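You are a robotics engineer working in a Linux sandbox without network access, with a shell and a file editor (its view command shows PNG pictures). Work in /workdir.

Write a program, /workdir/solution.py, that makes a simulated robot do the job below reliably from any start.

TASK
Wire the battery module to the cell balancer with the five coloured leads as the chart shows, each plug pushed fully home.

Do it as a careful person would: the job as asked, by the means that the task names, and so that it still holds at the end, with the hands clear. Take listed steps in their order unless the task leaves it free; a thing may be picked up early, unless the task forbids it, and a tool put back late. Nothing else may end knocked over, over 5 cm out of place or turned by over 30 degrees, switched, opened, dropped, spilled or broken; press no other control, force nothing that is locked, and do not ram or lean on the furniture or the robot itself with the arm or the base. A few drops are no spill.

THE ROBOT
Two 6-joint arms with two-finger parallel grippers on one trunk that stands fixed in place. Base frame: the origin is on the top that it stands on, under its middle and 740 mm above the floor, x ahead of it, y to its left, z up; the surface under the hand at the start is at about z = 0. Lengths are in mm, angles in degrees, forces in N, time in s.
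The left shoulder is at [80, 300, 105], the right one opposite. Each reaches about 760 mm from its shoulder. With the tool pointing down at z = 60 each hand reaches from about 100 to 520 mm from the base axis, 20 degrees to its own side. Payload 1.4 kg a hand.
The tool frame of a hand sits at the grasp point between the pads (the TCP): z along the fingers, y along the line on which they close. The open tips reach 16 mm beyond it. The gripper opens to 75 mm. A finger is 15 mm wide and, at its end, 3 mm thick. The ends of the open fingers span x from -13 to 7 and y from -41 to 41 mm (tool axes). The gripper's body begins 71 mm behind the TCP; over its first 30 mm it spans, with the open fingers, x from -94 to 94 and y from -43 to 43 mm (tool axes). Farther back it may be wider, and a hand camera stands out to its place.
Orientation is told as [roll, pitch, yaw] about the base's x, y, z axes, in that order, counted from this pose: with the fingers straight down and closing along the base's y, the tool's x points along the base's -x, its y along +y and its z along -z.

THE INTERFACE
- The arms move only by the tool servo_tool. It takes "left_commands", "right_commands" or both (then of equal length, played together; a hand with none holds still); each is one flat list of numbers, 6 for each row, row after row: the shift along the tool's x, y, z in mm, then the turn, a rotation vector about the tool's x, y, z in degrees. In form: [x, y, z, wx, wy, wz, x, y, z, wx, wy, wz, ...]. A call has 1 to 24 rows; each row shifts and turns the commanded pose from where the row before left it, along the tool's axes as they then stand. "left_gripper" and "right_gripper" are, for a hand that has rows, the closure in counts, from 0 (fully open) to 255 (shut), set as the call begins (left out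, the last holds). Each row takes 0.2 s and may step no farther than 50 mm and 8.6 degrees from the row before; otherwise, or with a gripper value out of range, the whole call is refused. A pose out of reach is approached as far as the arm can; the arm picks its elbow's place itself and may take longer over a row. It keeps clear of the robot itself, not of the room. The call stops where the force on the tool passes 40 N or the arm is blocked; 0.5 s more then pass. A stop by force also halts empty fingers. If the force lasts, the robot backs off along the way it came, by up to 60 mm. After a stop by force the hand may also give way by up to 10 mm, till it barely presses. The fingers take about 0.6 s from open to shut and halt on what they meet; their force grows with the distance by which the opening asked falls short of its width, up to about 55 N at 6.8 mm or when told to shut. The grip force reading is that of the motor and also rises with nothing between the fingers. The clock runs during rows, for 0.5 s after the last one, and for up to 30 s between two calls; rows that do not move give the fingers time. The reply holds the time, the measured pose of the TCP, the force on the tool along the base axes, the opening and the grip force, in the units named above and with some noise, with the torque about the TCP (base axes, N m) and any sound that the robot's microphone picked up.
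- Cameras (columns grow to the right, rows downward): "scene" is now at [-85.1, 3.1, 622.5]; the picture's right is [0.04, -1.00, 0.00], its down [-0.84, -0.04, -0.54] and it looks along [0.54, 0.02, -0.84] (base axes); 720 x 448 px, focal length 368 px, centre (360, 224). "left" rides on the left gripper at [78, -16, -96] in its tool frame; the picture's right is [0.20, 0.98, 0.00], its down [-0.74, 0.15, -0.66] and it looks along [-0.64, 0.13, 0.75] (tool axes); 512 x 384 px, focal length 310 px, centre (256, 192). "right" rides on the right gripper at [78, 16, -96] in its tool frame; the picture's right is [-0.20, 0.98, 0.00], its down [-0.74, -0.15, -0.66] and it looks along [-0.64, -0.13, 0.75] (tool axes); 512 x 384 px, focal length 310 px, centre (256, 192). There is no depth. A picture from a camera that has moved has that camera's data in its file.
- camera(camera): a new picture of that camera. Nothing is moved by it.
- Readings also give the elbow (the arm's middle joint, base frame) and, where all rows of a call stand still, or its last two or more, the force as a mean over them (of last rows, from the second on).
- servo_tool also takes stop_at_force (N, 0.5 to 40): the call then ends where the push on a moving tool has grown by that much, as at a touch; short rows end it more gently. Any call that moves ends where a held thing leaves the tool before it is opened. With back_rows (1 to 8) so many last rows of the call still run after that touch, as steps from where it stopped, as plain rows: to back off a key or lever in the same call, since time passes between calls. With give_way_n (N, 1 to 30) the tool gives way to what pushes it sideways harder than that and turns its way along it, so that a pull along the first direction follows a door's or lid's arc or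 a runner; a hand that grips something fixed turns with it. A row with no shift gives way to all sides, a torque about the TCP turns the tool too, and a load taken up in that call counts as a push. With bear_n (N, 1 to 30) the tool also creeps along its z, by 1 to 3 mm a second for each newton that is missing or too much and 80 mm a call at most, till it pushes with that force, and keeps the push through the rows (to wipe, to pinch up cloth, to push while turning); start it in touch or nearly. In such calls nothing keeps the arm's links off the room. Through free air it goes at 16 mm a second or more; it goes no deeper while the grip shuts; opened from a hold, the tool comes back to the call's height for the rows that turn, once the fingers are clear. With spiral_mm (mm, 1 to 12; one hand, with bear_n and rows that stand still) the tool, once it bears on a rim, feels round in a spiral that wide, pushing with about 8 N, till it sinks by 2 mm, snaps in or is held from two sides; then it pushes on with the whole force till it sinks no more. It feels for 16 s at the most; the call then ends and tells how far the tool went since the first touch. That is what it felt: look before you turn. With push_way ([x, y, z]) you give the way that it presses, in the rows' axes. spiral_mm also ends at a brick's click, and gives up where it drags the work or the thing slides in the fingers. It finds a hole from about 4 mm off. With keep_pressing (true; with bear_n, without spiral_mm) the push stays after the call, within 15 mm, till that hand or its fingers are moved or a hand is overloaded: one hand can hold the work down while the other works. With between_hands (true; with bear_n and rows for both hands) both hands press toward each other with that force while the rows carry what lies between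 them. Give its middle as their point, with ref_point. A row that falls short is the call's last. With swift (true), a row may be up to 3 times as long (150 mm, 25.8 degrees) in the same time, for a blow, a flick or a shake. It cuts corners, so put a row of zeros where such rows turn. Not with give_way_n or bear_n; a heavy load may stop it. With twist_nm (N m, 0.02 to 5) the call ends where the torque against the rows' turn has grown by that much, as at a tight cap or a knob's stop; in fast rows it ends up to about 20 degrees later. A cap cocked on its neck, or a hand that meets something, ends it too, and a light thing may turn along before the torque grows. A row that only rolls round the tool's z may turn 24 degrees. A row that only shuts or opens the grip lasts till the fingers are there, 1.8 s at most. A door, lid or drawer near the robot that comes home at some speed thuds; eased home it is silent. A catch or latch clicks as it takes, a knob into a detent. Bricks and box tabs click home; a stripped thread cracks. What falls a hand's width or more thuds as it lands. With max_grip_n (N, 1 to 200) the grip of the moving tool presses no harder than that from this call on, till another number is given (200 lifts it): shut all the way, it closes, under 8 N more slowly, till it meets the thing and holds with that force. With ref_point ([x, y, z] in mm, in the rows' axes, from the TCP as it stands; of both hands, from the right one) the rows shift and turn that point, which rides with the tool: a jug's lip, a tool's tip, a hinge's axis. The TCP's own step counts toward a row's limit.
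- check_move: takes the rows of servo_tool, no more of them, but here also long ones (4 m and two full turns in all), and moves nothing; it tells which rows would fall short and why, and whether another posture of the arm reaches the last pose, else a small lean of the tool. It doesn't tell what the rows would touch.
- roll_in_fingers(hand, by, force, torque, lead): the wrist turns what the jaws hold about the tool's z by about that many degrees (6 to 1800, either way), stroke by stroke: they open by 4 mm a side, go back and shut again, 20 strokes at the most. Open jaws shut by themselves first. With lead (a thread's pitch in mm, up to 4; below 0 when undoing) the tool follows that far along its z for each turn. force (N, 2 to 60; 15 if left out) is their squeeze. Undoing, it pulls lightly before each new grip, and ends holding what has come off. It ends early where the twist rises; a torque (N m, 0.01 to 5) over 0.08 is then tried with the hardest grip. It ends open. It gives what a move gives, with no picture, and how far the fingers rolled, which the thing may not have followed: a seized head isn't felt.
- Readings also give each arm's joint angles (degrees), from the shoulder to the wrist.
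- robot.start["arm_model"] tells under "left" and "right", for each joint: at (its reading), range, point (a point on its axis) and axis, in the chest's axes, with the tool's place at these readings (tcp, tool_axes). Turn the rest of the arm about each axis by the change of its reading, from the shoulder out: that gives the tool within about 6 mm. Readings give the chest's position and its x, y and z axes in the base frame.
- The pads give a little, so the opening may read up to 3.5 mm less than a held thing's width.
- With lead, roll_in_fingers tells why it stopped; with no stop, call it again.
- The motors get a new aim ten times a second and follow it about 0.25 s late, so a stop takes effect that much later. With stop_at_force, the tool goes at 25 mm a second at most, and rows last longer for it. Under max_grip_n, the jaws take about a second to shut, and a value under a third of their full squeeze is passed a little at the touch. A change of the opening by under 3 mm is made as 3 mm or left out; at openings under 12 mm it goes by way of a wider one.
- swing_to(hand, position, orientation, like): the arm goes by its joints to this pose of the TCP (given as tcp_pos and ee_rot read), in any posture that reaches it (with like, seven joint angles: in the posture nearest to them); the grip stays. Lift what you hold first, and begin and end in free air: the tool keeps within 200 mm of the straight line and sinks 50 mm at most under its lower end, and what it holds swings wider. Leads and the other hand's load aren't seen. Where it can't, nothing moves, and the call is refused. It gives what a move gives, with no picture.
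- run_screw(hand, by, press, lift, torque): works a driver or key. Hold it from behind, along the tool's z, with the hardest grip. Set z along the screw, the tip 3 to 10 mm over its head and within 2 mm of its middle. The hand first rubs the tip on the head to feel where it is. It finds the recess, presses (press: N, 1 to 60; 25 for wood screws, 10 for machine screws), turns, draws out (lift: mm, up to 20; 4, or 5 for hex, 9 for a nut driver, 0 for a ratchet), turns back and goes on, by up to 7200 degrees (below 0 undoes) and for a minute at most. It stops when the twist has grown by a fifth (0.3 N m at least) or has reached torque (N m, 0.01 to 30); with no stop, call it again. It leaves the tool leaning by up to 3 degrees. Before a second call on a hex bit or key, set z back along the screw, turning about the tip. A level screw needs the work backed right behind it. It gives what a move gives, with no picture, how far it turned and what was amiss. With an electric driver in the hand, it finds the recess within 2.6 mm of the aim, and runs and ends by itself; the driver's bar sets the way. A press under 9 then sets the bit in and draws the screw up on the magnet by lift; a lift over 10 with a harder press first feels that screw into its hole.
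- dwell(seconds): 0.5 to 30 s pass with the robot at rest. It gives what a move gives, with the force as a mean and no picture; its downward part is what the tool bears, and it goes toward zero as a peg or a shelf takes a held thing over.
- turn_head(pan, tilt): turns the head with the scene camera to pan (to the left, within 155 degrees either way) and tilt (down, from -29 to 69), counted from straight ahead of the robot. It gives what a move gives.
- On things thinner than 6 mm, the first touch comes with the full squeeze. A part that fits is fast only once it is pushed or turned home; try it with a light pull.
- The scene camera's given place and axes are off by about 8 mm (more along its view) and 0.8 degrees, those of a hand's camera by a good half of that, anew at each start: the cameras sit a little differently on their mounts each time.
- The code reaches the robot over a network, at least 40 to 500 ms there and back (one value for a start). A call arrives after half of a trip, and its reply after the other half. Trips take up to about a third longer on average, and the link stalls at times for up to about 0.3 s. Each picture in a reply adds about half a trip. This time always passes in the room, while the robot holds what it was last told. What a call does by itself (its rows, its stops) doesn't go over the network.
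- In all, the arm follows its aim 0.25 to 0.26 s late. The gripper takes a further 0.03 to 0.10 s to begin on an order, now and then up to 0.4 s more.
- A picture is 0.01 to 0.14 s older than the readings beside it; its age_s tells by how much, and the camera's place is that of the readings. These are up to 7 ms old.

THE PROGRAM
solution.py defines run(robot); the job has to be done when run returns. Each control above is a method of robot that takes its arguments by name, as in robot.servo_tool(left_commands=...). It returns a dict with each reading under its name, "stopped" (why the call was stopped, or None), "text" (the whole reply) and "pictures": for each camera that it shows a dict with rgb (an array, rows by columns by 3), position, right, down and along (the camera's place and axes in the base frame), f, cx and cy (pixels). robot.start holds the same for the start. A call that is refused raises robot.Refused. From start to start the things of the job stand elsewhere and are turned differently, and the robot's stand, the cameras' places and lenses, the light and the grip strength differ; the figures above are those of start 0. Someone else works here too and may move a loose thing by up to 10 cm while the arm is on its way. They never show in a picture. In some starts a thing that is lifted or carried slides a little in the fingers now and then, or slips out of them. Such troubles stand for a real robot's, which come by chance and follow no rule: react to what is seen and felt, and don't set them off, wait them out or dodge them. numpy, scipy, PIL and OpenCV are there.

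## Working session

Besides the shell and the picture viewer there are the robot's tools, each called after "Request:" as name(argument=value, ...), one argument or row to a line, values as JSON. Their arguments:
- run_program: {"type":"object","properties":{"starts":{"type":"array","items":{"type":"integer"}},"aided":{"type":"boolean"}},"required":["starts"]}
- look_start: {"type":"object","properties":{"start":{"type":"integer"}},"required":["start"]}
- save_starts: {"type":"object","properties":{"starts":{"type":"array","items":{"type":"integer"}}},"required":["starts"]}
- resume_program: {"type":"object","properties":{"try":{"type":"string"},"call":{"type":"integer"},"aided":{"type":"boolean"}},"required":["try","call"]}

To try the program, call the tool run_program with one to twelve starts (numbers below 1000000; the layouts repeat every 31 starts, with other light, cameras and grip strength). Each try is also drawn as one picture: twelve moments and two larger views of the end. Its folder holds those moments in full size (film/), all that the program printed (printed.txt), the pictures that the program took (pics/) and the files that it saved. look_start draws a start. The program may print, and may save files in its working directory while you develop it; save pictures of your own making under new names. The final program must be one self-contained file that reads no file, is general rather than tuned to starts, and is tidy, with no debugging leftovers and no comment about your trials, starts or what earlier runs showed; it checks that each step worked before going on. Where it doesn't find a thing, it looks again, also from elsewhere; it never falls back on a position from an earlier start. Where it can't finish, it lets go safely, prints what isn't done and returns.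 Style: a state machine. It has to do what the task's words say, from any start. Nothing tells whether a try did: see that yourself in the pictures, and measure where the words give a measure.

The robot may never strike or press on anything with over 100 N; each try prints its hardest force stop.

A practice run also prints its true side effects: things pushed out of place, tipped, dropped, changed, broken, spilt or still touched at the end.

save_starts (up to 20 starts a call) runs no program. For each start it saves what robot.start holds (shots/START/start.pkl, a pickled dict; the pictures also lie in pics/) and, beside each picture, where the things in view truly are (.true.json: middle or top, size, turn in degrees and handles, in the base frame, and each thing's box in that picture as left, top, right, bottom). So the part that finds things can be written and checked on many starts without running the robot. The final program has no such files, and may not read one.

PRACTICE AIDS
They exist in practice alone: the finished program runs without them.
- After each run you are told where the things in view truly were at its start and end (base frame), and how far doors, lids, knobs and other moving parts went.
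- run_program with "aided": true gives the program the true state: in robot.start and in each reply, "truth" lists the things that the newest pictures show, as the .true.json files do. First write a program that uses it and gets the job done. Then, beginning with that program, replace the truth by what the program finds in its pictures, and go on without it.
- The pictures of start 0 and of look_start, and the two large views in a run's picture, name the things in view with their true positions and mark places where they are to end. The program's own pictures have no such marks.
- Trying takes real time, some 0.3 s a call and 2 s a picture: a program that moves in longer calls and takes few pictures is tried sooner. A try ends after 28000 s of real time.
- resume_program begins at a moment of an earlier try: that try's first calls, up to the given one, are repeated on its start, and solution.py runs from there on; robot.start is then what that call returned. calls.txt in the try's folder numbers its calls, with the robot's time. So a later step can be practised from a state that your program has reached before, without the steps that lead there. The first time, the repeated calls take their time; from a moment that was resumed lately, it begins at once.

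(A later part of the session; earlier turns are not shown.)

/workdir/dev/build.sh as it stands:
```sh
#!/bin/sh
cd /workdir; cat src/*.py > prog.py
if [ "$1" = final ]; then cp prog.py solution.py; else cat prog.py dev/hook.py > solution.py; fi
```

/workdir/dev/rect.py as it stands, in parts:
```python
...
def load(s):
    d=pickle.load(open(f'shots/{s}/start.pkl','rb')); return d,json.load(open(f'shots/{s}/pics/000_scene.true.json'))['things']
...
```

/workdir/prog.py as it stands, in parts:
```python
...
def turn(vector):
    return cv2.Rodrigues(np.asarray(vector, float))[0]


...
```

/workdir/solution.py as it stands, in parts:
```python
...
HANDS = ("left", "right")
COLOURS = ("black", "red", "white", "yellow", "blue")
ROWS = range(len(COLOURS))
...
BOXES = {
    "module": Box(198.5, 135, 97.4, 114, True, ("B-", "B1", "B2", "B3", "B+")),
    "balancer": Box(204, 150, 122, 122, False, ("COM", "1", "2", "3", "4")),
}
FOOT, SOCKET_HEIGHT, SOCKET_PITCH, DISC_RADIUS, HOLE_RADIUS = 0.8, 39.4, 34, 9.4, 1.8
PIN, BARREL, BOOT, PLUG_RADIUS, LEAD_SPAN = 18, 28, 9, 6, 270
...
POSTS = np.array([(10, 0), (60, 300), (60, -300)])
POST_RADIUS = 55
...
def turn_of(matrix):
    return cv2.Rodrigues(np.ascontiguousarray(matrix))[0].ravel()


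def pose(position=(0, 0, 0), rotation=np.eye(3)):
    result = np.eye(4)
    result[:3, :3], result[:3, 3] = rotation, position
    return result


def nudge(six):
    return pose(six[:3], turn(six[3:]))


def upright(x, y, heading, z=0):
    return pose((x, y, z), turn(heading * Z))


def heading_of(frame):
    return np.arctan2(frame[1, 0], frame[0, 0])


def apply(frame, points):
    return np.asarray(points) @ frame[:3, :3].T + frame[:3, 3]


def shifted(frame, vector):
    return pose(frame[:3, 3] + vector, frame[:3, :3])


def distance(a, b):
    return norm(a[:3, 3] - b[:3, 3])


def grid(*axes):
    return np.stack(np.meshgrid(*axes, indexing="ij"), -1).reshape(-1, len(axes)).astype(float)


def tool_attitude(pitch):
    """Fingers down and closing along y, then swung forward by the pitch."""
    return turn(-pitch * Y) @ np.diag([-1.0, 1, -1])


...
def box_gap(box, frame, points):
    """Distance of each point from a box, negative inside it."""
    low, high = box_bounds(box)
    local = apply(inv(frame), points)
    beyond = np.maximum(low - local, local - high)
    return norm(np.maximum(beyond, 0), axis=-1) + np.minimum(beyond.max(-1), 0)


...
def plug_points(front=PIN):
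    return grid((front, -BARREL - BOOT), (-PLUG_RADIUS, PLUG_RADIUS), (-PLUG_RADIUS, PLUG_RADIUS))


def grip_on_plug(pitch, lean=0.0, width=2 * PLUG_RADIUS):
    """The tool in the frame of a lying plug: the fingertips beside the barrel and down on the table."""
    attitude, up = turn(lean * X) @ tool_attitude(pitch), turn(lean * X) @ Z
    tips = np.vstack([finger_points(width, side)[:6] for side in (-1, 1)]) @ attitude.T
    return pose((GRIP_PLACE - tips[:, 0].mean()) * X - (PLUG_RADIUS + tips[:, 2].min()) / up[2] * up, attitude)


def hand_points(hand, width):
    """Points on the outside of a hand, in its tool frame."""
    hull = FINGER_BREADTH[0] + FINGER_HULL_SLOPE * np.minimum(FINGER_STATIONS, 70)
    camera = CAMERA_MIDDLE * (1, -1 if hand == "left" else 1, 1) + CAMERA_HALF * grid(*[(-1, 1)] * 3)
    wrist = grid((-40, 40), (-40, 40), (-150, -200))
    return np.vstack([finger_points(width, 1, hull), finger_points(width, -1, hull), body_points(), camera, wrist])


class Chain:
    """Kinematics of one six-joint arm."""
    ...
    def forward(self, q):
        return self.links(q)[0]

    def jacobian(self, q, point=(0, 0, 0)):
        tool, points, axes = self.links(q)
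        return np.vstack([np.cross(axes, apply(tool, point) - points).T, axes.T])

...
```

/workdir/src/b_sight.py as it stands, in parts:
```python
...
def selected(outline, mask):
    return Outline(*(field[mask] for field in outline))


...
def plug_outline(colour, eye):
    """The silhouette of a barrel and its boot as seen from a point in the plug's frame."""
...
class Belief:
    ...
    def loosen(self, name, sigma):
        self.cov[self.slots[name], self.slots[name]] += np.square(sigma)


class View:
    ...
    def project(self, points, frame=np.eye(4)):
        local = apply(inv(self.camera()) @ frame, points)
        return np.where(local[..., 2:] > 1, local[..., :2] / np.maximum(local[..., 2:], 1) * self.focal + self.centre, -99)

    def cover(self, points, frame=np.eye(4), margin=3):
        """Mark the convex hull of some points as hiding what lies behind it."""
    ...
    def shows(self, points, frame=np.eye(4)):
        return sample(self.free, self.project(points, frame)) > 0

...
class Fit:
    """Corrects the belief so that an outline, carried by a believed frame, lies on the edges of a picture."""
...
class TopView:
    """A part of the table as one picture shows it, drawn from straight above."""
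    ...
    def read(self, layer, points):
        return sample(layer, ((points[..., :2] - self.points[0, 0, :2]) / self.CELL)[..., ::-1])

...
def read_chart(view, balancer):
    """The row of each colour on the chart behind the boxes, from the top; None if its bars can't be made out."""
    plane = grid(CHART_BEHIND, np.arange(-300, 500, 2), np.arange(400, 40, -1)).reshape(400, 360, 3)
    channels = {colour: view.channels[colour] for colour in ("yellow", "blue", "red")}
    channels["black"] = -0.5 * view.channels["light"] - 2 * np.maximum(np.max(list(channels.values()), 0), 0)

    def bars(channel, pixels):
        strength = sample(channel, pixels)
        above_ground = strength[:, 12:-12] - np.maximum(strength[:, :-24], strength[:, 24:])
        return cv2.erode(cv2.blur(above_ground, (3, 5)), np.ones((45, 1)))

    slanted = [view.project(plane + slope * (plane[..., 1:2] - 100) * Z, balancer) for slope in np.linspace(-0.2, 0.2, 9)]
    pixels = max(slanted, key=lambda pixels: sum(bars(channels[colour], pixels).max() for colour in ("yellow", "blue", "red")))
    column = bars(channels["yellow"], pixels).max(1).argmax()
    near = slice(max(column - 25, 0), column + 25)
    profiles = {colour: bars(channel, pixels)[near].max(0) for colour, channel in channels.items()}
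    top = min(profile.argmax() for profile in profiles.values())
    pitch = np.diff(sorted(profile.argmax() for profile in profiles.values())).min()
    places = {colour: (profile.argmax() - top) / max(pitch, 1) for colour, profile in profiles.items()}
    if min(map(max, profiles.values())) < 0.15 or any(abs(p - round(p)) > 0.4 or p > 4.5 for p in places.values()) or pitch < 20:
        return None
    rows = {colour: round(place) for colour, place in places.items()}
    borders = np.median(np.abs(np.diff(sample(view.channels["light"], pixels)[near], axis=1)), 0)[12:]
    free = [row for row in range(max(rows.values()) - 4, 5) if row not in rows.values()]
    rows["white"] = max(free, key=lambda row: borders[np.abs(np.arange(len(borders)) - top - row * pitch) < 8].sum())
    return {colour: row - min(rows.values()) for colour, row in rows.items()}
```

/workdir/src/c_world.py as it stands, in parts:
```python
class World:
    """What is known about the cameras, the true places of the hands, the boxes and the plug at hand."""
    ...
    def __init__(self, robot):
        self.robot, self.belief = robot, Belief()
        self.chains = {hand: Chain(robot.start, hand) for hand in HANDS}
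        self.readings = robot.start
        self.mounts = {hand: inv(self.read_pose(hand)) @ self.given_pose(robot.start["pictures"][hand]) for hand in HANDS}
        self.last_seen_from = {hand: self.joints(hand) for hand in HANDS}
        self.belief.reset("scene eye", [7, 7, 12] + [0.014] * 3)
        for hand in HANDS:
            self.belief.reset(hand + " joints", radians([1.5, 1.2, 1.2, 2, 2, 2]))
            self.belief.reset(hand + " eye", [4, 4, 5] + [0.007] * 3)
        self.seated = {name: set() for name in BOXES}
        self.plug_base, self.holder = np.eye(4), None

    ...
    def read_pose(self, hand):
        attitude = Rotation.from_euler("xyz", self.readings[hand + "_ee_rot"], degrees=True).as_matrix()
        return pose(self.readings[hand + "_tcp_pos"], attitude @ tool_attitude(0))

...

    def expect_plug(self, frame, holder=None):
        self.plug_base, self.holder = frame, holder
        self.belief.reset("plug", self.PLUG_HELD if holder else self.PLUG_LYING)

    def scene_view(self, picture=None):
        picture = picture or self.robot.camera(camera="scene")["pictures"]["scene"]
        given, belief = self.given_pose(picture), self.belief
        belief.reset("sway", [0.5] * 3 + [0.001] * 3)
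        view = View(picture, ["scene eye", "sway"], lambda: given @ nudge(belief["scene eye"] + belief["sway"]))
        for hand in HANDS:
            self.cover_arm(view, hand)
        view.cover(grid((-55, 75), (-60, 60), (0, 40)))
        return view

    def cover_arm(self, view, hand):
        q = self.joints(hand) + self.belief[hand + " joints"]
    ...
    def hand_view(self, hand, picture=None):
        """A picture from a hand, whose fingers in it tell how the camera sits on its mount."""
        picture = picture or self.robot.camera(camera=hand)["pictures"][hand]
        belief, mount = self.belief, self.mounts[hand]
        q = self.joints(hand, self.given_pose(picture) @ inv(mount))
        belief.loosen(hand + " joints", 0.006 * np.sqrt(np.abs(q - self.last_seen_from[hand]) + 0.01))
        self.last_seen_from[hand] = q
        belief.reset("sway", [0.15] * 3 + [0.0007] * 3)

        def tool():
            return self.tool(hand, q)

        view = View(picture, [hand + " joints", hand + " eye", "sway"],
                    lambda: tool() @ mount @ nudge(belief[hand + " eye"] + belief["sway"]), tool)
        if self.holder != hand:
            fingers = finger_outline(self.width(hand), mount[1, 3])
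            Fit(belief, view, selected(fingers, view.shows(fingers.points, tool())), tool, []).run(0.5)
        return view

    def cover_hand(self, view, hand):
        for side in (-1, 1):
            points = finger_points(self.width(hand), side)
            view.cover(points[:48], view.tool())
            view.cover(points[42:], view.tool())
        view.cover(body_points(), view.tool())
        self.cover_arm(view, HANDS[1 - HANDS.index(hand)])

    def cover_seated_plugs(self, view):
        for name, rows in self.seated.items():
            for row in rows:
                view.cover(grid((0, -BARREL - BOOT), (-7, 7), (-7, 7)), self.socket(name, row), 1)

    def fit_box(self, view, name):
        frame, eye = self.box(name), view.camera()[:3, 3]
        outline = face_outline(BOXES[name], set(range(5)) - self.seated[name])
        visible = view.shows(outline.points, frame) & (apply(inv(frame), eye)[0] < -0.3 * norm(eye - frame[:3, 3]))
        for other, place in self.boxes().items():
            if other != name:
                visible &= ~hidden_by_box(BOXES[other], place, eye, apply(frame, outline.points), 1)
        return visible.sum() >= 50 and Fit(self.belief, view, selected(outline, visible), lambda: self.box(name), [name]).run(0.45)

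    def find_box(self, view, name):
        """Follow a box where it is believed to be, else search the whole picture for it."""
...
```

```bash
cd /workdir && python3 - <<'E'
p='src/b_sight.py'; s=open(p).read()
s=s.replace('''    if min(map(max, profiles.values())) < 0.15 or any(abs(p - round(p)) > 0.4 or p > 4.5 for p in places.values()) or pitch < 20:
        return None
''','''    faint = min(map(max, profiles.values())) < 0.15 or profiles["black"].max() < 0.3
    uneven = pitch < 20 or any(abs(place - round(place)) > 0.4 or place > 4.5 for place in places.values())
    if faint or uneven or pixels[column, 0, 1] < 0:
        return None
''')
open(p,'w').write(s)

p='src/c_world.py'; s=open(p).read()
s=s.replace("set(range(5)) - self.seated[name]","set(ROWS) - self.seated[name]")
s=s.replace('''        view.cover(grid((-55, 75), (-60, 60), (0, 40)))
        return view
''','''        view.cover(grid((-55, 75), (-60, 60), (0, 40)))
        self.cover_seated_plugs(view)
        return view
''')
s=s.replace('''            Fit(belief, view, selected(fingers, view.shows(fingers.points, tool())), tool, []).run(0.5)
        return view
''','''            Fit(belief, view, selected(fingers, view.shows(fingers.points, tool())), tool, []).run(0.5)
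        else:
            self.fit_held_plug(view)
            view.cover(plug_points(), tool() @ self.plug(), 1)
        self.cover_hand(view, hand)
        self.cover_seated_plugs(view)
        return view
''')
s=s.replace("view.cover(grid((0, -BARREL - BOOT), (-7, 7), (-7, 7)), self.socket(name, row), 1)","view.cover(plug_points(0), self.socket(name, row), 1)")
s=s.replace('''    def expect_plug(self, frame, holder=None):
        self.plug_base, self.holder = frame, holder
''','''    def expect_plug(self, colour, frame, holder=None):
        self.plug_colour, self.plug_base, self.holder = colour, frame, holder
''')
s=s.replace("self.plug_base, self.holder = np.eye(4), None","self.plug_colour, self.plug_base, self.holder = None, np.eye(4), None")
s=s.rstrip()+'''

    def loose_plugs(self, view, colours, low=(60, -560), high=(700, 560)):
        top = TopView(view, self.boxes(), low, high)
        return top, {colour: top.plugs(colour) for colour in colours}

    def fit_lying_plug(self, view):
        outline = plug_outline(self.plug_colour, apply(inv(self.plug()), view.camera()[:3, 3]))
        return Fit(self.belief, view, selected(outline, view.shows(outline.points, self.plug())), self.plug, ["plug"]).run(0.4)

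    def fit_held_plug(self, view):
        def frame():
            return view.tool() @ self.plug()

        outline = plug_outline(self.plug_colour, apply(inv(frame()), view.camera()[:3, 3]))
        return Fit(self.belief, view, outline, frame, ["plug"]).run(0.4)


'''
open(p,'w').write(s)
E
cat > src/d_motion.py <<'E'
# ---------------------------------------------------------------- motion

SHUT = 255


class Setback(Exception):
    """A step did not work."""


def closure_for(width):
    return int(round((74.9 - width) * 3.39))


class Arm:
    """One arm. Its joints are springs with friction: each trails its aim by some slack, and bends under load."""
    SLACK = radians([0.25, 0.47, 0.55, 0.7, 0.48, 0.3])
    STIFFNESS = 1000.0 * np.array([80, 80, 80, 10, 10, 10])
    MOST_BEND = radians(26.5)
    ROW_SHIFT, ROW_TURN, ROWS_PER_CALL = 45, radians(8), 24

    def __init__(self, world, hand):
        self.world, self.hand, self.chain = world, hand, world.chains[hand]
        self.side = 1 if hand == "left" else -1
        self.aim, self.slack, self.way = self.joints(), self.SLACK.copy(), np.zeros(6)
        self.heard_snap = False

    def joints(self):
        return self.world.joints(self.hand)

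    def tool(self, q=None):
        return self.world.tool(self.hand, q)

    def width(self):
        return self.world.width(self.hand)

    def solve(self, target, seed=None, margin=radians(1.5)):
        return self.chain.solve(target, seed, margin, self.world.belief[self.hand + " joints"])

    def parked(self):
        bearing = self.side * radians(55)
        return self.solve(upright(60, self.side * 300, bearing) @ pose((230, 0, 170), tool_attitude(radians(25))))

    def clearance(self, q, width):
        """The least gap between the hand, with what it holds, and the boxes or the robot's own posts."""
        points = hand_points(self.hand, width)
        if self.world.holder == self.hand:
            points = np.vstack([points, apply(self.world.plug(), plug_points())])
        points = apply(self.tool(q), points)
        gaps = [box_gap(BOXES[name], frame, points).min() for name, frame in self.world.boxes().items()]
        return min(gaps + [norm(points[:, None, :2] - POSTS, axis=-1).min() - POST_RADIUS])

    def rows_between(self, a, b):
        step = inv(self.chain.forward(a)) @ self.chain.forward(b)
        return max(norm(step[:3, 3]) / self.ROW_SHIFT, norm(turn_of(step[:3, :3])) / self.ROW_TURN)

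    def line(self, a, b):
        """Joint angles that ease the tool along a straight line."""
        start, end = self.tool(a)[:3, 3], self.tool(b)[:3, 3]
        path = []
        for share in np.linspace(0, 1, int(1.6 * self.rows_between(a, b)) + 3)[1:-1]:
            share = share * share * (3 - 2 * share)
            q = a + share * (b - a)
            straight = self.solve(pose(start + share * (end - start), self.tool(q)[:3, :3]), q, 0)
            path.append(q if straight is None else straight)
        return path + [b]

    def path(self, stops):
        return [q for a, b in itertools.pairwise([self.joints()] + stops) for q in self.line(a, b)]

    def route(self, goal, width):
        """A path to the goal: straight if that is clear, else by way of places drawn back from the boxes."""
        ends = (self.joints(), goal)
        least = min([15] + [self.clearance(q, width) - 2 for q in ends])
        back = -self.world.box("balancer")[:3, 0]
        for lengths in sorted(itertools.product((0, 50, 100, 160), repeat=2), key=sum):
            stops = [self.solve(shifted(self.tool(q), length * back), q) for q, length in zip(ends, lengths) if length]
            if all(q is not None for q in stops):
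                path = self.path(stops + [goal])
                if all(self.clearance(q, width) > least for q in path):
                    return path
        raise Setback("there is no clear way")

    def send(self, aims, closure=None):
        """Command a row of aims, then rest for a moment. Tells whether the robot played it all."""
        rows = []
        for a, b in itertools.pairwise([self.aim] + aims):
            frames = [self.chain.forward(q) for q in np.linspace(a, b, int(1.05 * self.rows_between(a, b)) + 2)]
            steps = [inv(here) @ there for here, there in itertools.pairwise(frames)]
            rows += [np.r_[step[:3, 3], np.degrees(turn_of(step[:3, :3]))] for step in steps]
            self.aim = b
        rows.append(np.zeros(6))
        for first in range(0, len(rows), self.ROWS_PER_CALL):
            order = {self.hand + "_commands": np.ravel(rows[first:first + self.ROWS_PER_CALL]).tolist()}
            if closure is not None:
                order[self.hand + "_gripper"] = closure
            reply = self.world.readings = self.world.robot.servo_tool(**order)
            self.heard_snap |= "snap" in str(reply.get("heard"))
            if reply["stopped"]:
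                self.aim, self.way = self.joints(), np.zeros(6)
                return False
        return True

    def follow(self, path, closure=None, load=0.0, free=True):
        """Move along a path, leading each joint by its slack; in free air, learn from where the joints end up."""
        mark, way_before = self.joints(), self.way
        lead, aims = self.aim - mark if free else self.way * self.slack, []
        for q in path:
            moves = np.abs(q - mark) > radians(0.06)
            self.way, mark = np.where(moves, np.sign(q - mark), self.way), np.where(moves, q, mark)
            lead = np.where(moves, self.way * self.slack, lead)
            aims.append(q + lead + load)
        if not self.send(aims, closure):
            raise Setback("the arm was stopped")
        if free:
            short = path[-1] - self.joints()
            turned = (self.way * way_before < 0) & (len(path) < 4)
            self.slack = np.clip(self.slack + 0.2 * turned * self.way * short, 0.6 * self.SLACK, 1.5 * self.SLACK)
            self.aim = self.aim - short + np.clip(0.4 * short, -radians(0.15), radians(0.15))

    def near(self, target):
        q = self.solve(target, self.joints(), 0)
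        if q is None:
            raise Setback("a pose is out of reach")
        return q

    def move(self, *targets, closure=None, free=True):
        self.follow(self.path([self.near(target) for target in targets]), closure, free=free)

    def travel(self, goal, width=None):
        self.follow(self.route(goal, width or self.width()), width and closure_for(width))

    def settle(self, target, tolerance):
        for _ in range(3):
            self.move(target)
            if distance(self.tool(), target) < tolerance:
                break

    def grip(self, closure):
        self.send([self.aim] * 3, closure)

    def bend(self, q, force, point):
        """How far the joints' aims have to lie ahead for a point of the tool to push with this force."""
        bend = self.chain.jacobian(q + self.world.belief[self.hand + " joints"], point)[:3].T @ force / self.STIFFNESS
        return bend * min(1, self.MOST_BEND / max(np.abs(bend).max(), 1e-9))

    def push(self, force, point):
        """Push from where the arm now is. A stop for overload only takes the push away."""
        q = self.joints()
        self.send([q + self.bend(q, force, point)])

    def relax(self):
        self.send([self.joints()])
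        self.way = np.zeros(6)


E
cat > src/e_job.py <<'E'
# ---------------------------------------------------------------- job

PITCH, PICK_WIDTH, CARRY_HEIGHT, STANDOFF = radians(44), 23, 75, 22
LEANS = radians([0, 6, -6, 12, -12])
ENTRY_TRIALS = [(0, 0.7), (0, 0.7), (0, 3), (2.5, 0.7), (-2.5, 0.7), (0, -2)]
PUSHES = [(17, 0), (24, -2), (36, -5), (0, 0), (36, 0), (0, 0), (36, -8), (0, 0), (36, -3), (0, 0), (36, 3)]

Task = namedtuple("Task", "cost colour lying hand grip box hold")


class Job:
    """The state machine. Each state does one step, checks it, and returns the next state."""
    MOST_SETBACKS = 25

    def __init__(self, robot):
        self.robot, self.world = robot, World(robot)
        self.arms = {hand: Arm(self.world, hand) for hand in HANDS}
        self.rows, self.task, self.failures, self.setbacks = None, None, [], 0

    def run(self):
        state = self.clear_view
        while state:
            try:
                state = state()
            except (Setback, self.robot.Refused) as trouble:
                print(f"{state.__name__}: {trouble}")
                self.setbacks += 1
                state = self.recover if self.setbacks < self.MOST_SETBACKS else None
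        self.report()

    @property
    def arm(self):
        return self.arms[self.task.hand]

    def socket(self):
        return self.world.socket(self.task.box, self.rows[self.task.colour])

    def open_boxes(self, colour):
        return [name for name in BOXES if self.rows is None or self.rows[colour] not in self.world.seated[name]]

    def report(self):
        missing = [f"{colour} lead to the {name}" for colour in COLOURS for name in self.open_boxes(colour)]
        print("Not done: " + ", ".join(missing) if missing else "All ten plugs are home.")

    def turn_head(self, pan, tilt):
        self.world.readings = self.robot.turn_head(pan=pan, tilt=tilt)

    # ---- getting ready

    def clear_view(self):
        for hand, arm in self.arms.items():
            self.world.hand_view(hand, self.robot.start["pictures"][hand])
            x, y, _ = arm.tool()[:3, 3]
            raised = arm.solve(pose((x - 60, y, 165), tool_attitude(radians(25))))
            arm.follow(arm.path([raised, arm.parked()]), closure_for(PICK_WIDTH))
        return self.study_bench

    def study_bench(self):
        for pan, tilt in ((0, 38), (-15, 34), (15, 42), (0, 28)):
            self.turn_head(pan, tilt)
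            view = self.world.scene_view()
            if all([self.world.find_box(view, name) for name in ("balancer", "module")]):
                self.rows = read_chart(view, self.world.box("balancer"))
                if self.rows:
                    self.turn_head(0, 57)
                    return self.calibrate_hands
        print("The boxes or the chart could not be made out.")
        return None

    def calibrate_hands(self):
        for (hand, arm), name in zip(self.arms.items(), BOXES):
            q = arm.solve(self.world.box(name) @ pose((-110, 0, 100), tool_attitude(radians(35))))
            if q is not None:
                arm.travel(q)
                self.look(hand)
                arm.travel(arm.parked())
        return self.survey

    def look(self, hand):
        view = self.world.hand_view(hand)
        view.boxes_met = [name for name in BOXES if self.world.fit_box(view, name)]
        return view

    # ---- choosing the next plug

    def survey(self):
        colours = [colour for colour in COLOURS if self.open_boxes(colour)]
        if not colours:
            return None
        view = self.world.scene_view()
        self.world.belief.loosen("module", (0.5, 0.5, 0.003))
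        self.world.find_box(view, "module")
        top, sightings = self.world.loose_plugs(view, colours)
        tasks = [task for colour in colours for task in self.tasks_for(colour, sightings[colour], top)]
        self.task = None
        if not tasks:
            raise Setback("no plug can be taken")
        self.task = min(tasks, key=lambda task: task.cost)
        return self.approach

    def first_clear(self, arm, frames, grips, width, gap):
        """The first of the grips that the arm can take, clear of the boxes, in all these frames of the plug."""
        for grip in grips:
            postures = [arm.solve(frame @ grip, margin=radians(4)) for frame in frames]
            if all(q is not None and arm.clearance(q, width) > gap for q in postures):
                return grip
        return None

    def tasks_for(self, colour, sightings, top):
        boxes = self.open_boxes(colour)
        plugs = [sighting.frame for sighting in sightings[:len(boxes)]]
        for hand, arm in self.arms.items():
            grips = [grip_on_plug(PITCH, lean, PICK_WIDTH) for lean in LEANS]
            holds = [nudge([0, 0, 0, lean, 0, 0]) @ grip_on_plug(PITCH) for lean in 1.5 * LEANS]
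            for box in boxes:
                socket = self.world.socket(box, self.rows[colour])
                hold = self.first_clear(arm, [socket, socket @ pose((-PIN - STANDOFF, 0, 0))], holds, 12, 5)
                for plug in plugs if hold is not None else []:
                    grip = self.first_clear(arm, [plug], grips, PICK_WIDTH, 6)
                    if grip is None:
                        continue
                    leftmost = apply(inv(socket), plug[:3, 3])[1] >= max(apply(inv(socket), p[:3, 3])[1] for p in plugs)
                    cost = (distance(plug, socket) + 400 * (len(boxes) - 1) + 150 * COLOURS.index(colour)
                            + 500 * (len(plugs) == 2 and leftmost != (box == "module"))
                            - 0.2 * arm.side * (plug[1, 3] + socket[1, 3])
                            + sum(200 + 200 * (failed.hand == hand) for failed in self.failures if distance(failed.lying, plug) < 20))
                    yield Task(cost, colour, plug, hand, grip, box, hold)

    # ---- taking it

    def approach(self):
        arm, world, lying = self.arm, self.world, self.task.lying
        views = [shifted(lying @ pose((-back, 0, 0)) @ grip_on_plug(radians(25)), rise * Z)
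                 for back, rise in ((25, 60), (50, 70), (25, 100), (25, 130))]
        postures = [q for q in map(arm.solve, views) if q is not None and arm.clearance(q, PICK_WIDTH) > 10]
        if not postures:
            raise Setback("the plug can't be looked at")
        arm.travel(postures[0], PICK_WIDTH)
        view = self.look(arm.hand)
        _, sightings = world.loose_plugs(view, [self.task.colour], lying[:2, 3] - 110, lying[:2, 3] + 110)
        near = [sighting.frame for sighting in sightings[self.task.colour] if distance(sighting.frame, lying) < 22]
        if not near:
            raise Setback("the plug isn't where it was seen")
        world.expect_plug(self.task.colour, near[0])
        if not world.fit_lying_plug(view):
            raise Setback("the plug's outline isn't clear")
        return self.grasp

    def grasp(self):
        arm, world = self.arm, self.world

        def at_plug(rise):
            plug = world.plug()
            return shifted(upright(*plug[:2, 3], heading_of(plug), PLUG_RADIUS) @ self.task.grip, rise * Z)

        arm.settle(at_plug(22), 3)
        world.fit_lying_plug(world.hand_view(arm.hand))
        arm.settle(at_plug(12), 2)
        arm.move(at_plug(-4), free=False)
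        arm.grip(SHUT)
        if abs(arm.width() - 10.8) > 1.2:
            raise Setback("the fingers didn't get the barrel")
        world.expect_plug(self.task.colour, inv(grip_on_plug(PITCH)), arm.hand)
        return self.carry

    def carry(self):
        arm, world = self.arm, self.world
        plug = arm.tool() @ world.plug()
        drawn_back = shifted(arm.tool(), -20 * plug[:3, 0] + 8 * Z)
        arm.move(drawn_back, shifted(drawn_back, (CARRY_HEIGHT - PLUG_RADIUS - 8) * Z))
        above = arm.solve(self.tool_at(-STANDOFF, 0, CARRY_HEIGHT - SOCKET_HEIGHT))
        if above is None:
            raise Setback("the socket is out of reach")
        arm.travel(above)
        self.look(arm.hand)
        return self.enter

    # ---- plugging it in

    def tool_at(self, depth, aside=0.0, up=0.0):
        """The tool's pose with the pin's tip this deep in the socket."""
        roll = self.task.hold @ inv(grip_on_plug(PITCH))
        return self.socket() @ pose((depth - PIN, aside, up)) @ roll @ inv(self.world.plug())

    def tip(self):
        """The pin's tip in the socket's frame."""
        return apply(inv(self.socket()) @ self.arm.tool() @ self.world.plug(), PIN * X)

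    def enter(self):
        arm, world = self.arm, self.world
        for aside, up in ENTRY_TRIALS:
            arm.move(self.tool_at(-STANDOFF, aside, up))
            if abs(arm.width() - 10.8) > 1.2:
                raise Setback("the plug has slipped")
            world.belief.loosen("plug", (0.5, 0, 0.3, 0, 0.01, 0.003))
            if self.task.box not in self.look(arm.hand).boxes_met:
                raise Setback("the socket isn't where it was seen")
            for depth in (-14, -8, -3):
                arm.move(self.tool_at(depth, aside, up))
            arm.heard_snap = False
            for depth, force in ((3, 0), (7, 4), (11, 9)):
                q = arm.near(self.tool_at(depth, aside, up))
                arm.follow([q], load=arm.bend(q, force * self.socket()[:3, 0], apply(world.plug(), PIN * X)), free=False)
            if self.tip()[0] > 6.5:
                return self.push_home
            arm.move(self.tool_at(-8, *self.tip()[1:]), free=False)
        raise Setback("the pin didn't find the hole")

    def push_home(self):
        arm = self.arm
        for force, up in PUSHES:
            if arm.heard_snap:
                break
            arm.push(self.socket()[:3, :3] @ (force, 0, up), self.world.plug()[:3, 3])
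        arm.relax()
        if not arm.heard_snap:
            raise Setback("the plug didn't snap home")
        self.world.seated[self.task.box].add(self.rows[self.task.colour])
        return self.let_go

    def let_go(self):
        arm = self.arm
        arm.relax()
        arm.grip(closure_for(PICK_WIDTH))
        self.world.holder = None
        back = -self.socket()[:3, 0]
        arm.move(shifted(arm.tool(), 6 * back + 18 * Z), shifted(arm.tool(), 25 * back + 60 * Z))
        arm.travel(arm.parked())
        return self.survey

    def recover(self):
        if self.task:
            self.failures.append(self.task)
            arm = self.arm
            arm.relax()
            arm.grip(closure_for(PICK_WIDTH))
            self.world.holder = None
            if arm.tool()[2, 3] < 90:
                arm.move(shifted(arm.tool(), -20 * self.world.box("balancer")[:3, 0] + (95 - arm.tool()[2, 3]) * Z))
            arm.travel(arm.parked())
        return self.survey


def run(robot):
    Job(robot).run()
E
cat > dev/hook.py <<'E'


# ================= dev hook =================
import builtins, pickle, time, traceback, os
np.set_printoptions(suppress=True, linewidth=200, precision=1)
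OUT = open(os.environ.get('OUTF', 'out.txt'), 'w')
def print(*a): builtins.print(*a, file=OUT, flush=True)
class Rec:
    def __init__(s, robot):
        s.r, s.start, s.Refused, s.log, s.truth = robot, robot.start, robot.Refused, [('start', {}, robot.start)], robot.start.get('truth')
    def __getattr__(s, name):
        def call(**k):
            r = getattr(s.r, name)(**k); s.log.append((name, k, r)); s.truth = r.get('truth') or s.truth
            if r.get('stopped'): print('      !! stop', r['stopped'])
            if 'out of reach' in r['text'] or 'short' in r['text']: print('      !!', r['text'].splitlines()[-1][:200])
            if r.get('heard'): print('      heard', r['heard'])
            return r
        return call
    def save(s):
        out = []
        for n, k, r in s.log:
            r = dict(r); r['pictures'] = {c: dict(p, rgb=cv2.imencode('.png', np.asarray(p['rgb']))[1]) for c, p in (r.get('pictures') or {}).items()}
            out.append((n, k, r))
        pickle.dump(out, open('log.pkl', 'wb'))
JOB = None
def brief(F): return f"({F[0,3]:.1f} {F[1,3]:.1f} {F[2,3]:.1f} h{np.degrees(heading_of(F)):.0f})"
def true_plug(colour, near):
    T = [t for t in (JOB.robot.truth or []) if t['name'] == colour + ' banana plug']
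    if not T: return None, None
    t = min(T, key=lambda t: norm(np.array(t['centre'])[:2] - near[:2, 3]))
    return upright(*t['centre'][:2], radians(t['yaw'] + 90), t['centre'][2]) @ pose((9.5, 0, 0)), t
def truth_note():
    j = JOB; w = j.world
    if not j.task or not j.robot.truth: return ''
    F = j.arm.tool() @ w.plug() if w.holder else w.plug()
    G, t = true_plug(j.task.colour, F)
    return '' if G is None else f"bel {brief(F)} true {brief(G)} tilt {t['tilt']}"
def wrap(cls, name, after):
    f = getattr(cls, name)
    def g(s, *a, **k):
        r = f(s, *a, **k); after(s, r, *a, **k); return r
    g.__name__ = name; setattr(cls, name, g)
def state(name):
    f = getattr(Job, name)
    def g(s):
        print(f"[{len(s.robot.log)-1}] t={s.world.readings['time']} {name}")
        r = f(s)
        if name == 'survey' and s.task: t = s.task; print('  == TASK', t.colour, brief(t.lying), t.hand, t.box, round(t.cost))
        if name in ('approach', 'grasp', 'carry', 'push_home'): print('    ', truth_note(), 'w', s.arm.width())
        if name == 'calibrate_hands': print('    ', s.rows, *[brief(b) for b in s.world.boxes().values()], *[np.degrees(s.world.belief[h + ' joints']) for h in HANDS], *[s.world.belief[h + ' eye'][:3] for h in HANDS])
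        return r
    g.__name__ = name; setattr(Job, name, g)
for n in 'clear_view study_bench calibrate_hands survey search approach grasp carry enter push_home let_go recover set_down inspect'.split():
    if hasattr(Job, n): state(n)
FITS = []
_fit = Fit.run
def fit_run(s, least):
    F0 = inv(s.view.camera()) @ s.frame(); r = _fit(s, least); d = inv(F0) @ inv(s.view.camera()) @ s.frame()
    what = [n for n, sl in s.belief.slots.items() if sl[0] in s.slots and n not in s.view.blocks] or ['fingers']
    print(f"      fit[{len(JOB.robot.log)-1}] {what[0]} n={len(s.outline.points)} hits={s.hits:.2f} {'ok' if r else 'REJ'} d={d[:3,3]} {np.degrees(turn_of(d[:3,:3]))}")
    if os.environ.get('FITS'): FITS.append((len(JOB.robot.log) - 1, what[0], s.view.project(s.outline.points, s.frame()), r, s.view))
    return r
Fit.run = fit_run
def after_follow(s, r, path, closure=None, load=0.0, free=True):
    e = s.tool()[:3, 3] - s.tool(path[-1])[:3, 3]
    tip = f"tip {JOB.tip()}" if JOB.task and JOB.task.box and JOB.world.holder and JOB.tip()[0] > -30 and abs(JOB.tip()[1]) < 20 else ''
    print(f"      move n={len(path)} at {s.tool()[:3,3]} err {e} dq {np.degrees(s.joints()-path[-1])} {tip}")
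wrap(Arm, 'follow', after_follow)
wrap(Arm, 'push', lambda s, r, f, p: print(f"      push {f} tip {JOB.tip()} F {s.world.readings[s.hand+'_contact_force']} bend {np.degrees(s.aim-s.joints())} {truth_note()}"))
wrap(World, 'loose_plugs', lambda s, r, *a: print('      plugs', *[f"{c}:" + ' '.join(f"{x.merit:.2f}{brief(x.frame)}" for x in v) for c, v in r[1].items()]))
def run(robot):
    global JOB
    rec = Rec(robot); JOB = Job(rec); t0 = time.process_time()
    if 'LIMIT' in globals(): LIMIT(JOB)
    try: JOB.run()
    except Exception: print(traceback.format_exc())
    finally:
        print('END t', JOB.world.readings['time'], 'cpu', round(time.process_time() - t0), 'setbacks', JOB.setbacks)
        builtins.print('seated', sum(map(len, JOB.world.seated.values())), 'setbacks', JOB.setbacks)
        if not os.environ.get('OUTF'): rec.save()
E
cat > dev/fake.py <<'E'
# crude kinematic stand-in, only to catch coding errors before a real run
import sys,pickle,os; sys.path.insert(0,'.'); os.environ['OUTF']='/dev/stdout'
import solution as S; from solution import *
class Fake:
    class Refused(Exception): pass
    def __init__(s,n):
        s.start=pickle.load(open(f'shots/{n}/start.pkl','rb')); s.r=dict(s.start); s.w=World(s); s.T={h:s.w.read_pose(h) for h in HANDS}
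    def servo_tool(s,**k):
        for h in HANDS:
            for row in np.reshape(k.get(h+'_commands',[]),(-1,6)):
                assert norm(row[:3])<50 and norm(row[3:])<8.6
                s.T[h]=s.T[h]@nudge(np.r_[row[:3],radians(row[3:])])
                q=s.w.chains[h].solve(s.T[h],radians(s.r[h+'_joint angles'])[Chain.JOINTS]); assert q is not None
                s.r[h+'_joint angles']=np.insert(np.degrees(q),2,0)
            s.r[h+'_tcp_pos']=s.T[h][:3,3]; s.r[h+'_ee_rot']=Rotation.from_matrix(s.T[h][:3,:3]@tool_attitude(0)).as_euler('xyz',degrees=True)
            if h+'_gripper' in k: s.r[h+'_width']=max(10.6,74.9-k[h+'_gripper']/3.39)
        return dict(s.r)
    def turn_head(s,**k): return dict(s.r)
    def camera(s,camera): return dict(text='',pictures=s.start['pictures'])
Job.MOST_SETBACKS=2
S.run(Fake(int(sys.argv[1])))
E
sh dev/build.sh; python3 dev/fake.py 15
```

```text
seated 0 setbacks 2

      fit[0] fingers n=138 hits=0.74 ok d=[ 4.6  4.8 -2.7] [-0.9 -0.1  0.3]
      move n=19 at [195.  492.5 172. ] err [3.1 4.1 2. ] dq [-0.2  0.5 -0.6 -0.7 -0.5 -0.3] 
      fit[1] fingers n=138 hits=0.72 ok d=[-5.7  1.2  6.8] [ 0.5 -0.2 -0.2]
      move n=20 at [ 195.  -492.5  172. ] err [ 3.1 -4.1  2. ] dq [-0.2  0.5 -0.6 -0.7 -0.5 -0.3] 
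[2] t=0.0 study_bench
      fit[4] balancer n=205 hits=0.81 ok d=[  2.4 -10.5 -14.4] [-0.2  0.3 -0.3]
      fit[4] module n=205 hits=0.77 ok d=[ 6.4 -2.4 -1.2] [-0.1 -0.   0.6]
[5] t=0.0 calibrate_hands
calibrate_hands: there is no clear way
[5] t=0.0 recover
[5] t=0.0 survey
      fit[6] module n=205 hits=0.78 ok d=[ 0.2  0.  -0.3] [-0.  0. -0.]
      plugs black:0.98(352.0 114.0 6.0 h0) 0.96(354.0 44.0 6.0 h0) 0.87(497.1 -388.6 6.0 h158) 0.83(512.5 -300.4 6.0 h165) red:0.84(376.0 12.0 6.0 h0) 0.83(376.0 -58.0 6.0 h0) white:0.89(356.9 -104.6 6.0 h23) 0.88(386.9 -168.6 6.0 h23) 0.82(187.5 348.9 6.0 h-128) yellow:0.90(367.9 287.8 6.0 h7) 0.90(375.9 219.8 6.0 h7) blue:0.91(391.5 -276.4 6.0 h15) 0.82(411.5 -344.4 6.0 h15)
  == TASK black (352.0 114.0 6.0 h0) left module 425
[6] t=0.0 approach
approach: there is no clear way
Not done: black lead to the module, black lead to the balancer, red lead to the module, red lead to the balancer, white lead to the module, white lead to the balancer, yellow lead to the module, yellow lead to the balancer, blue lead to the module, blue lead to the balancer
END t 0.0 cpu 5 setbacks 2
```

```bash
cd /workdir && python3 - <<'E'
p='src/d_motion.py'; s=open(p).read()
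a=s.index("    def line(self"); b=s.index("    def path(self")
s=s[:a]+'''    def line(self, a, b):
        """Joint angles that ease the tool from one posture to another, evenly in reach, bearing and height."""
        axis = self.chain.points[0] * (1, 1, 0)
        start, end = (np.array([np.hypot(x, y), np.arctan2(y, x), z]) for x, y, z in (self.tool(q)[:3, 3] - axis for q in (a, b)))
        path = []
        for share in np.linspace(0, 1, int(1.6 * self.rows_between(a, b)) + 3)[1:-1]:
            share = share * share * (3 - 2 * share)
            q, (reach, bearing, height) = a + share * (b - a), start + share * (end - start)
            even = self.solve(pose(axis + turn(bearing * Z) @ (reach, 0, height), self.tool(q)[:3, :3]), q, 0)
            path.append(q if even is None else even)
        return path + [b]

'''+s[b:]
s=s.replace("A path to the goal: straight if","A path to the goal: direct if")
open(p,'w').write(s)
E
sh dev/build.sh; python3 dev/fake.py 15 | cut -c1-200
```

```text
[0] t=0.0 clear_view
      fit[0] fingers n=138 hits=0.74 ok d=[ 4.6  4.8 -2.7] [-0.9 -0.1  0.3]
      move n=19 at [189.1 484.1 168. ] err [-2.8 -4.3 -2. ] dq [-0.2 -0.5  0.5  0.7 -0.5 -0.3] 
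      fit[1] fingers n=138 hits=0.72 ok d=[-5.7  1.2  6.8] [ 0.5 -0.2 -0.2]
      move n=20 at [ 189.1 -484.1  168. ] err [-2.8  4.3 -2. ] dq [-0.2 -0.5  0.5  0.7 -0.5 -0.3] 
[2] t=0.0 study_bench
      fit[4] balancer n=205 hits=0.81 ok d=[  2.4 -10.5 -14.4] [-0.2  0.3 -0.3]
      fit[4] module n=205 hits=0.77 ok d=[ 6.4 -2.4 -1.2] [-0.1 -0.   0.6]
[5] t=0.0 calibrate_hands
      move n=16 at [304.9  89.9  93.1] err [ 3.4  4.1 -6.9] dq [-0.5  0.6  1.1 -1.4  0.7 -0.6] 
      fit[7] fingers n=146 hits=0.00 REJ d=[0. 0. 0.] [0. 0. 0.]
      move n=16 at [192.7 488.7 176.7] err [0.7 0.3 6.7] dq [-0.1  0.3 -1.7  1.2 -0.4 -0.3] 
      move n=15 at [ 324.  -134.6   93.7] err [ 3.3 -4.2 -6.3] dq [-0.5  0.6  0.9 -1.3  0.7 -0.6] 
      fit[10] fingers n=146 hits=0.01 REJ d=[ 0.  0. -0.] [0. 0. 0.]
      fit[10] balancer n=94 hits=0.64 ok d=[-14.8 -10.3   0.8] [-1.2 -1.1  1.5]
      move n=15 at [ 192.4 -488.8  176.5] err [ 0.5 -0.4  6.5] dq [-0.3  0.3 -1.6  1.1 -0.5 -0.4] 
     {'yellow': 2, 'blue': 3, 'red': 4, 'black': 0, 'white': 1} (404.2 84.1 0.0 h-0) (420.7 -133.5 0.0 h-1) [-0. -0. -0. -0.  0.  0.] [ 0.   1.1 -0.5  0.4 -1.3  2.2] [-4.6  1.6  4.3] [-2.7  1.2 -8.6]
[11] t=0.0 survey
      fit[12] module n=205 hits=0.74 ok d=[ 0.1  0.  -0.3] [-0.  0.  0.]
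      plugs black:0.97(344.0 110.0 6.0 h0) 0.96(345.9 40.2 6.0 h-7) 0.92(481.1 -390.6 6.0 h158) 0.82(500.5 -304.4 6.0 h165) red:0.81(368.0 -60.0 6.0 h0) 0.81(366.0 10.0 6.0 h0) white:0.90(348.9 -106.6
  == TASK black (344.0 110.0 6.0 h0) left module 428
[12] t=0.0 approach
      move n=16 at [299.6 111.2  68. ] err [ 0.8  1.2 -7.4] dq [-0.3  0.7  1.  -1.3 -0.1 -0. ] 
      fit[14] fingers n=146 hits=0.00 REJ d=[ 0.  0. -0.] [0. 0. 0.]
      plugs black:0.60(396.0 132.0 6.0 h-90)
approach: the plug isn't where it was seen
[14] t=0.0 recover
      move n=3 at [280.2 113.  102.7] err [0.4 0.9 7.7] dq [-0.2 -0.7 -1.   1.2 -0.1 -0.1] 
      move n=15 at [192.9 487.3 170.8] err [ 1.  -1.1  0.8] dq [ 0.4 -0.  -0.2  0.2  0.   0. ] 
[18] t=0.0 survey
      fit[19] module n=205 hits=0.75 ok d=[ 0.   0.  -0.1] [-0.  0.  0.]
      plugs black:0.97(344.0 112.0 6.0 h0) 0.96(345.9 40.2 6.0 h-7) 0.92(481.1 -390.6 6.0 h158) 0.82(500.5 -304.4 6.0 h165) red:0.82(368.0 -60.0 6.0 h0) 0.81(366.0 10.0 6.0 h0) white:0.90(348.9 -106.6
  == TASK black (345.9 40.2 6.0 h-7) right balancer 529
[19] t=0.0 approach
      move n=24 at [305.4  48.5  72.4] err [ 4.3  2.4 -3. ] dq [-0.7  0.4  0.1 -1.3 -1.  -0.5] 
      fit[22] fingers n=146 hits=0.01 REJ d=[0. 0. 0.] [0. 0. 0.]
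      fit[22] balancer n=99 hits=0.68 ok d=[-0.  -0.2  0.2] [-0.1 -0.1 -0.1]
      plugs black:
approach: the plug isn't where it was seen
Not done: black lead to the module, black lead to the balancer, red lead to the module, red lead to the balancer, white lead to the module, white lead to the balancer, yellow lead to the module, yello
END t 0.0 cpu 7 setbacks 2
seated 0 setbacks 2
```

```bash
cd /workdir && cat >> solution.py <<'E'
def LIMIT(j): j.MOST_SETBACKS = 5
E
```

```text
(no output)
```

Request:
run_program(
  starts=[0],
  aided=true,
)

```text
start 0: the program ran to its end; ended at 223 s after 134 calls; force stops 2, the hardest at 44 N; side effects: none; picture: runs/010_start0/film.png
truly, at the start (base frame, mm): black balance lead middle [173.0, 129.0, 2.0]; black banana plug middle [279.0, 155.0, 6.0], turned -95.0 degrees; black banana plug middle [274.0, 86.0, 6.0], turned -95.0 degrees; white balance lead middle [139.0, -25.0, 4.0]; white banana plug middle [240.0, 18.0, 6.0], turned -85.0 degrees; white banana plug middle [246.0, -51.0, 6.0], turned -85.0 degrees; yellow balance lead middle [299.0, 389.0, 2.0]; yellow banana plug middle [407.0, 372.0, 6.0], turned -117.0 degrees; yellow banana plug middle [375.0, 310.0, 6.0], turned -117.0 degrees; blue balance lead middle [330.0, -330.0, 2.0]; blue banana plug middle [399.0, -245.0, 6.0], turned -57.0 degrees; blue banana plug middle [437.0, -303.0, 6.0], turned -57.0 degrees; red balance lead middle [201.0, 20.0, 2.0]; red banana plug middle [305.0, 55.0, 6.0], turned -90.0 degrees; red banana plug middle [305.0, -15.0, 6.0], turned -90.0 degrees; tapped module middle [463.0, 122.0, 57.0], turned -93.0 degrees
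truly, at the end (base frame, mm): black balance lead middle [282.0, 219.0, 7.0]; black banana plug middle [386.0, 194.0, 40.0], turned -93.0 degrees; black banana plug middle [357.0, 171.0, 6.0], turned -103.0 degrees; white balance lead middle [139.0, -23.0, 3.0]; white banana plug middle [240.0, 20.0, 6.0], turned -89.0 degrees; white banana plug middle [246.0, -51.0, 6.0], turned -85.0 degrees; yellow balance lead middle [299.0, 389.0, 2.0]; yellow banana plug middle [407.0, 372.0, 6.0], turned -117.0 degrees; yellow banana plug middle [375.0, 310.0, 6.0], turned -117.0 degrees; blue balance lead middle [330.0, -330.0, 2.0]; blue banana plug middle [399.0, -245.0, 6.0], turned -57.0 degrees; blue banana plug middle [437.0, -303.0, 6.0], turned -57.0 degrees; red balance lead middle [246.0, 35.0, 12.0]; red banana plug middle [382.0, 58.0, 40.0], turned -93.0 degrees; red banana plug middle [308.0, -17.0, 6.0], turned -89.0 degrees
seated 1 setbacks 5
```

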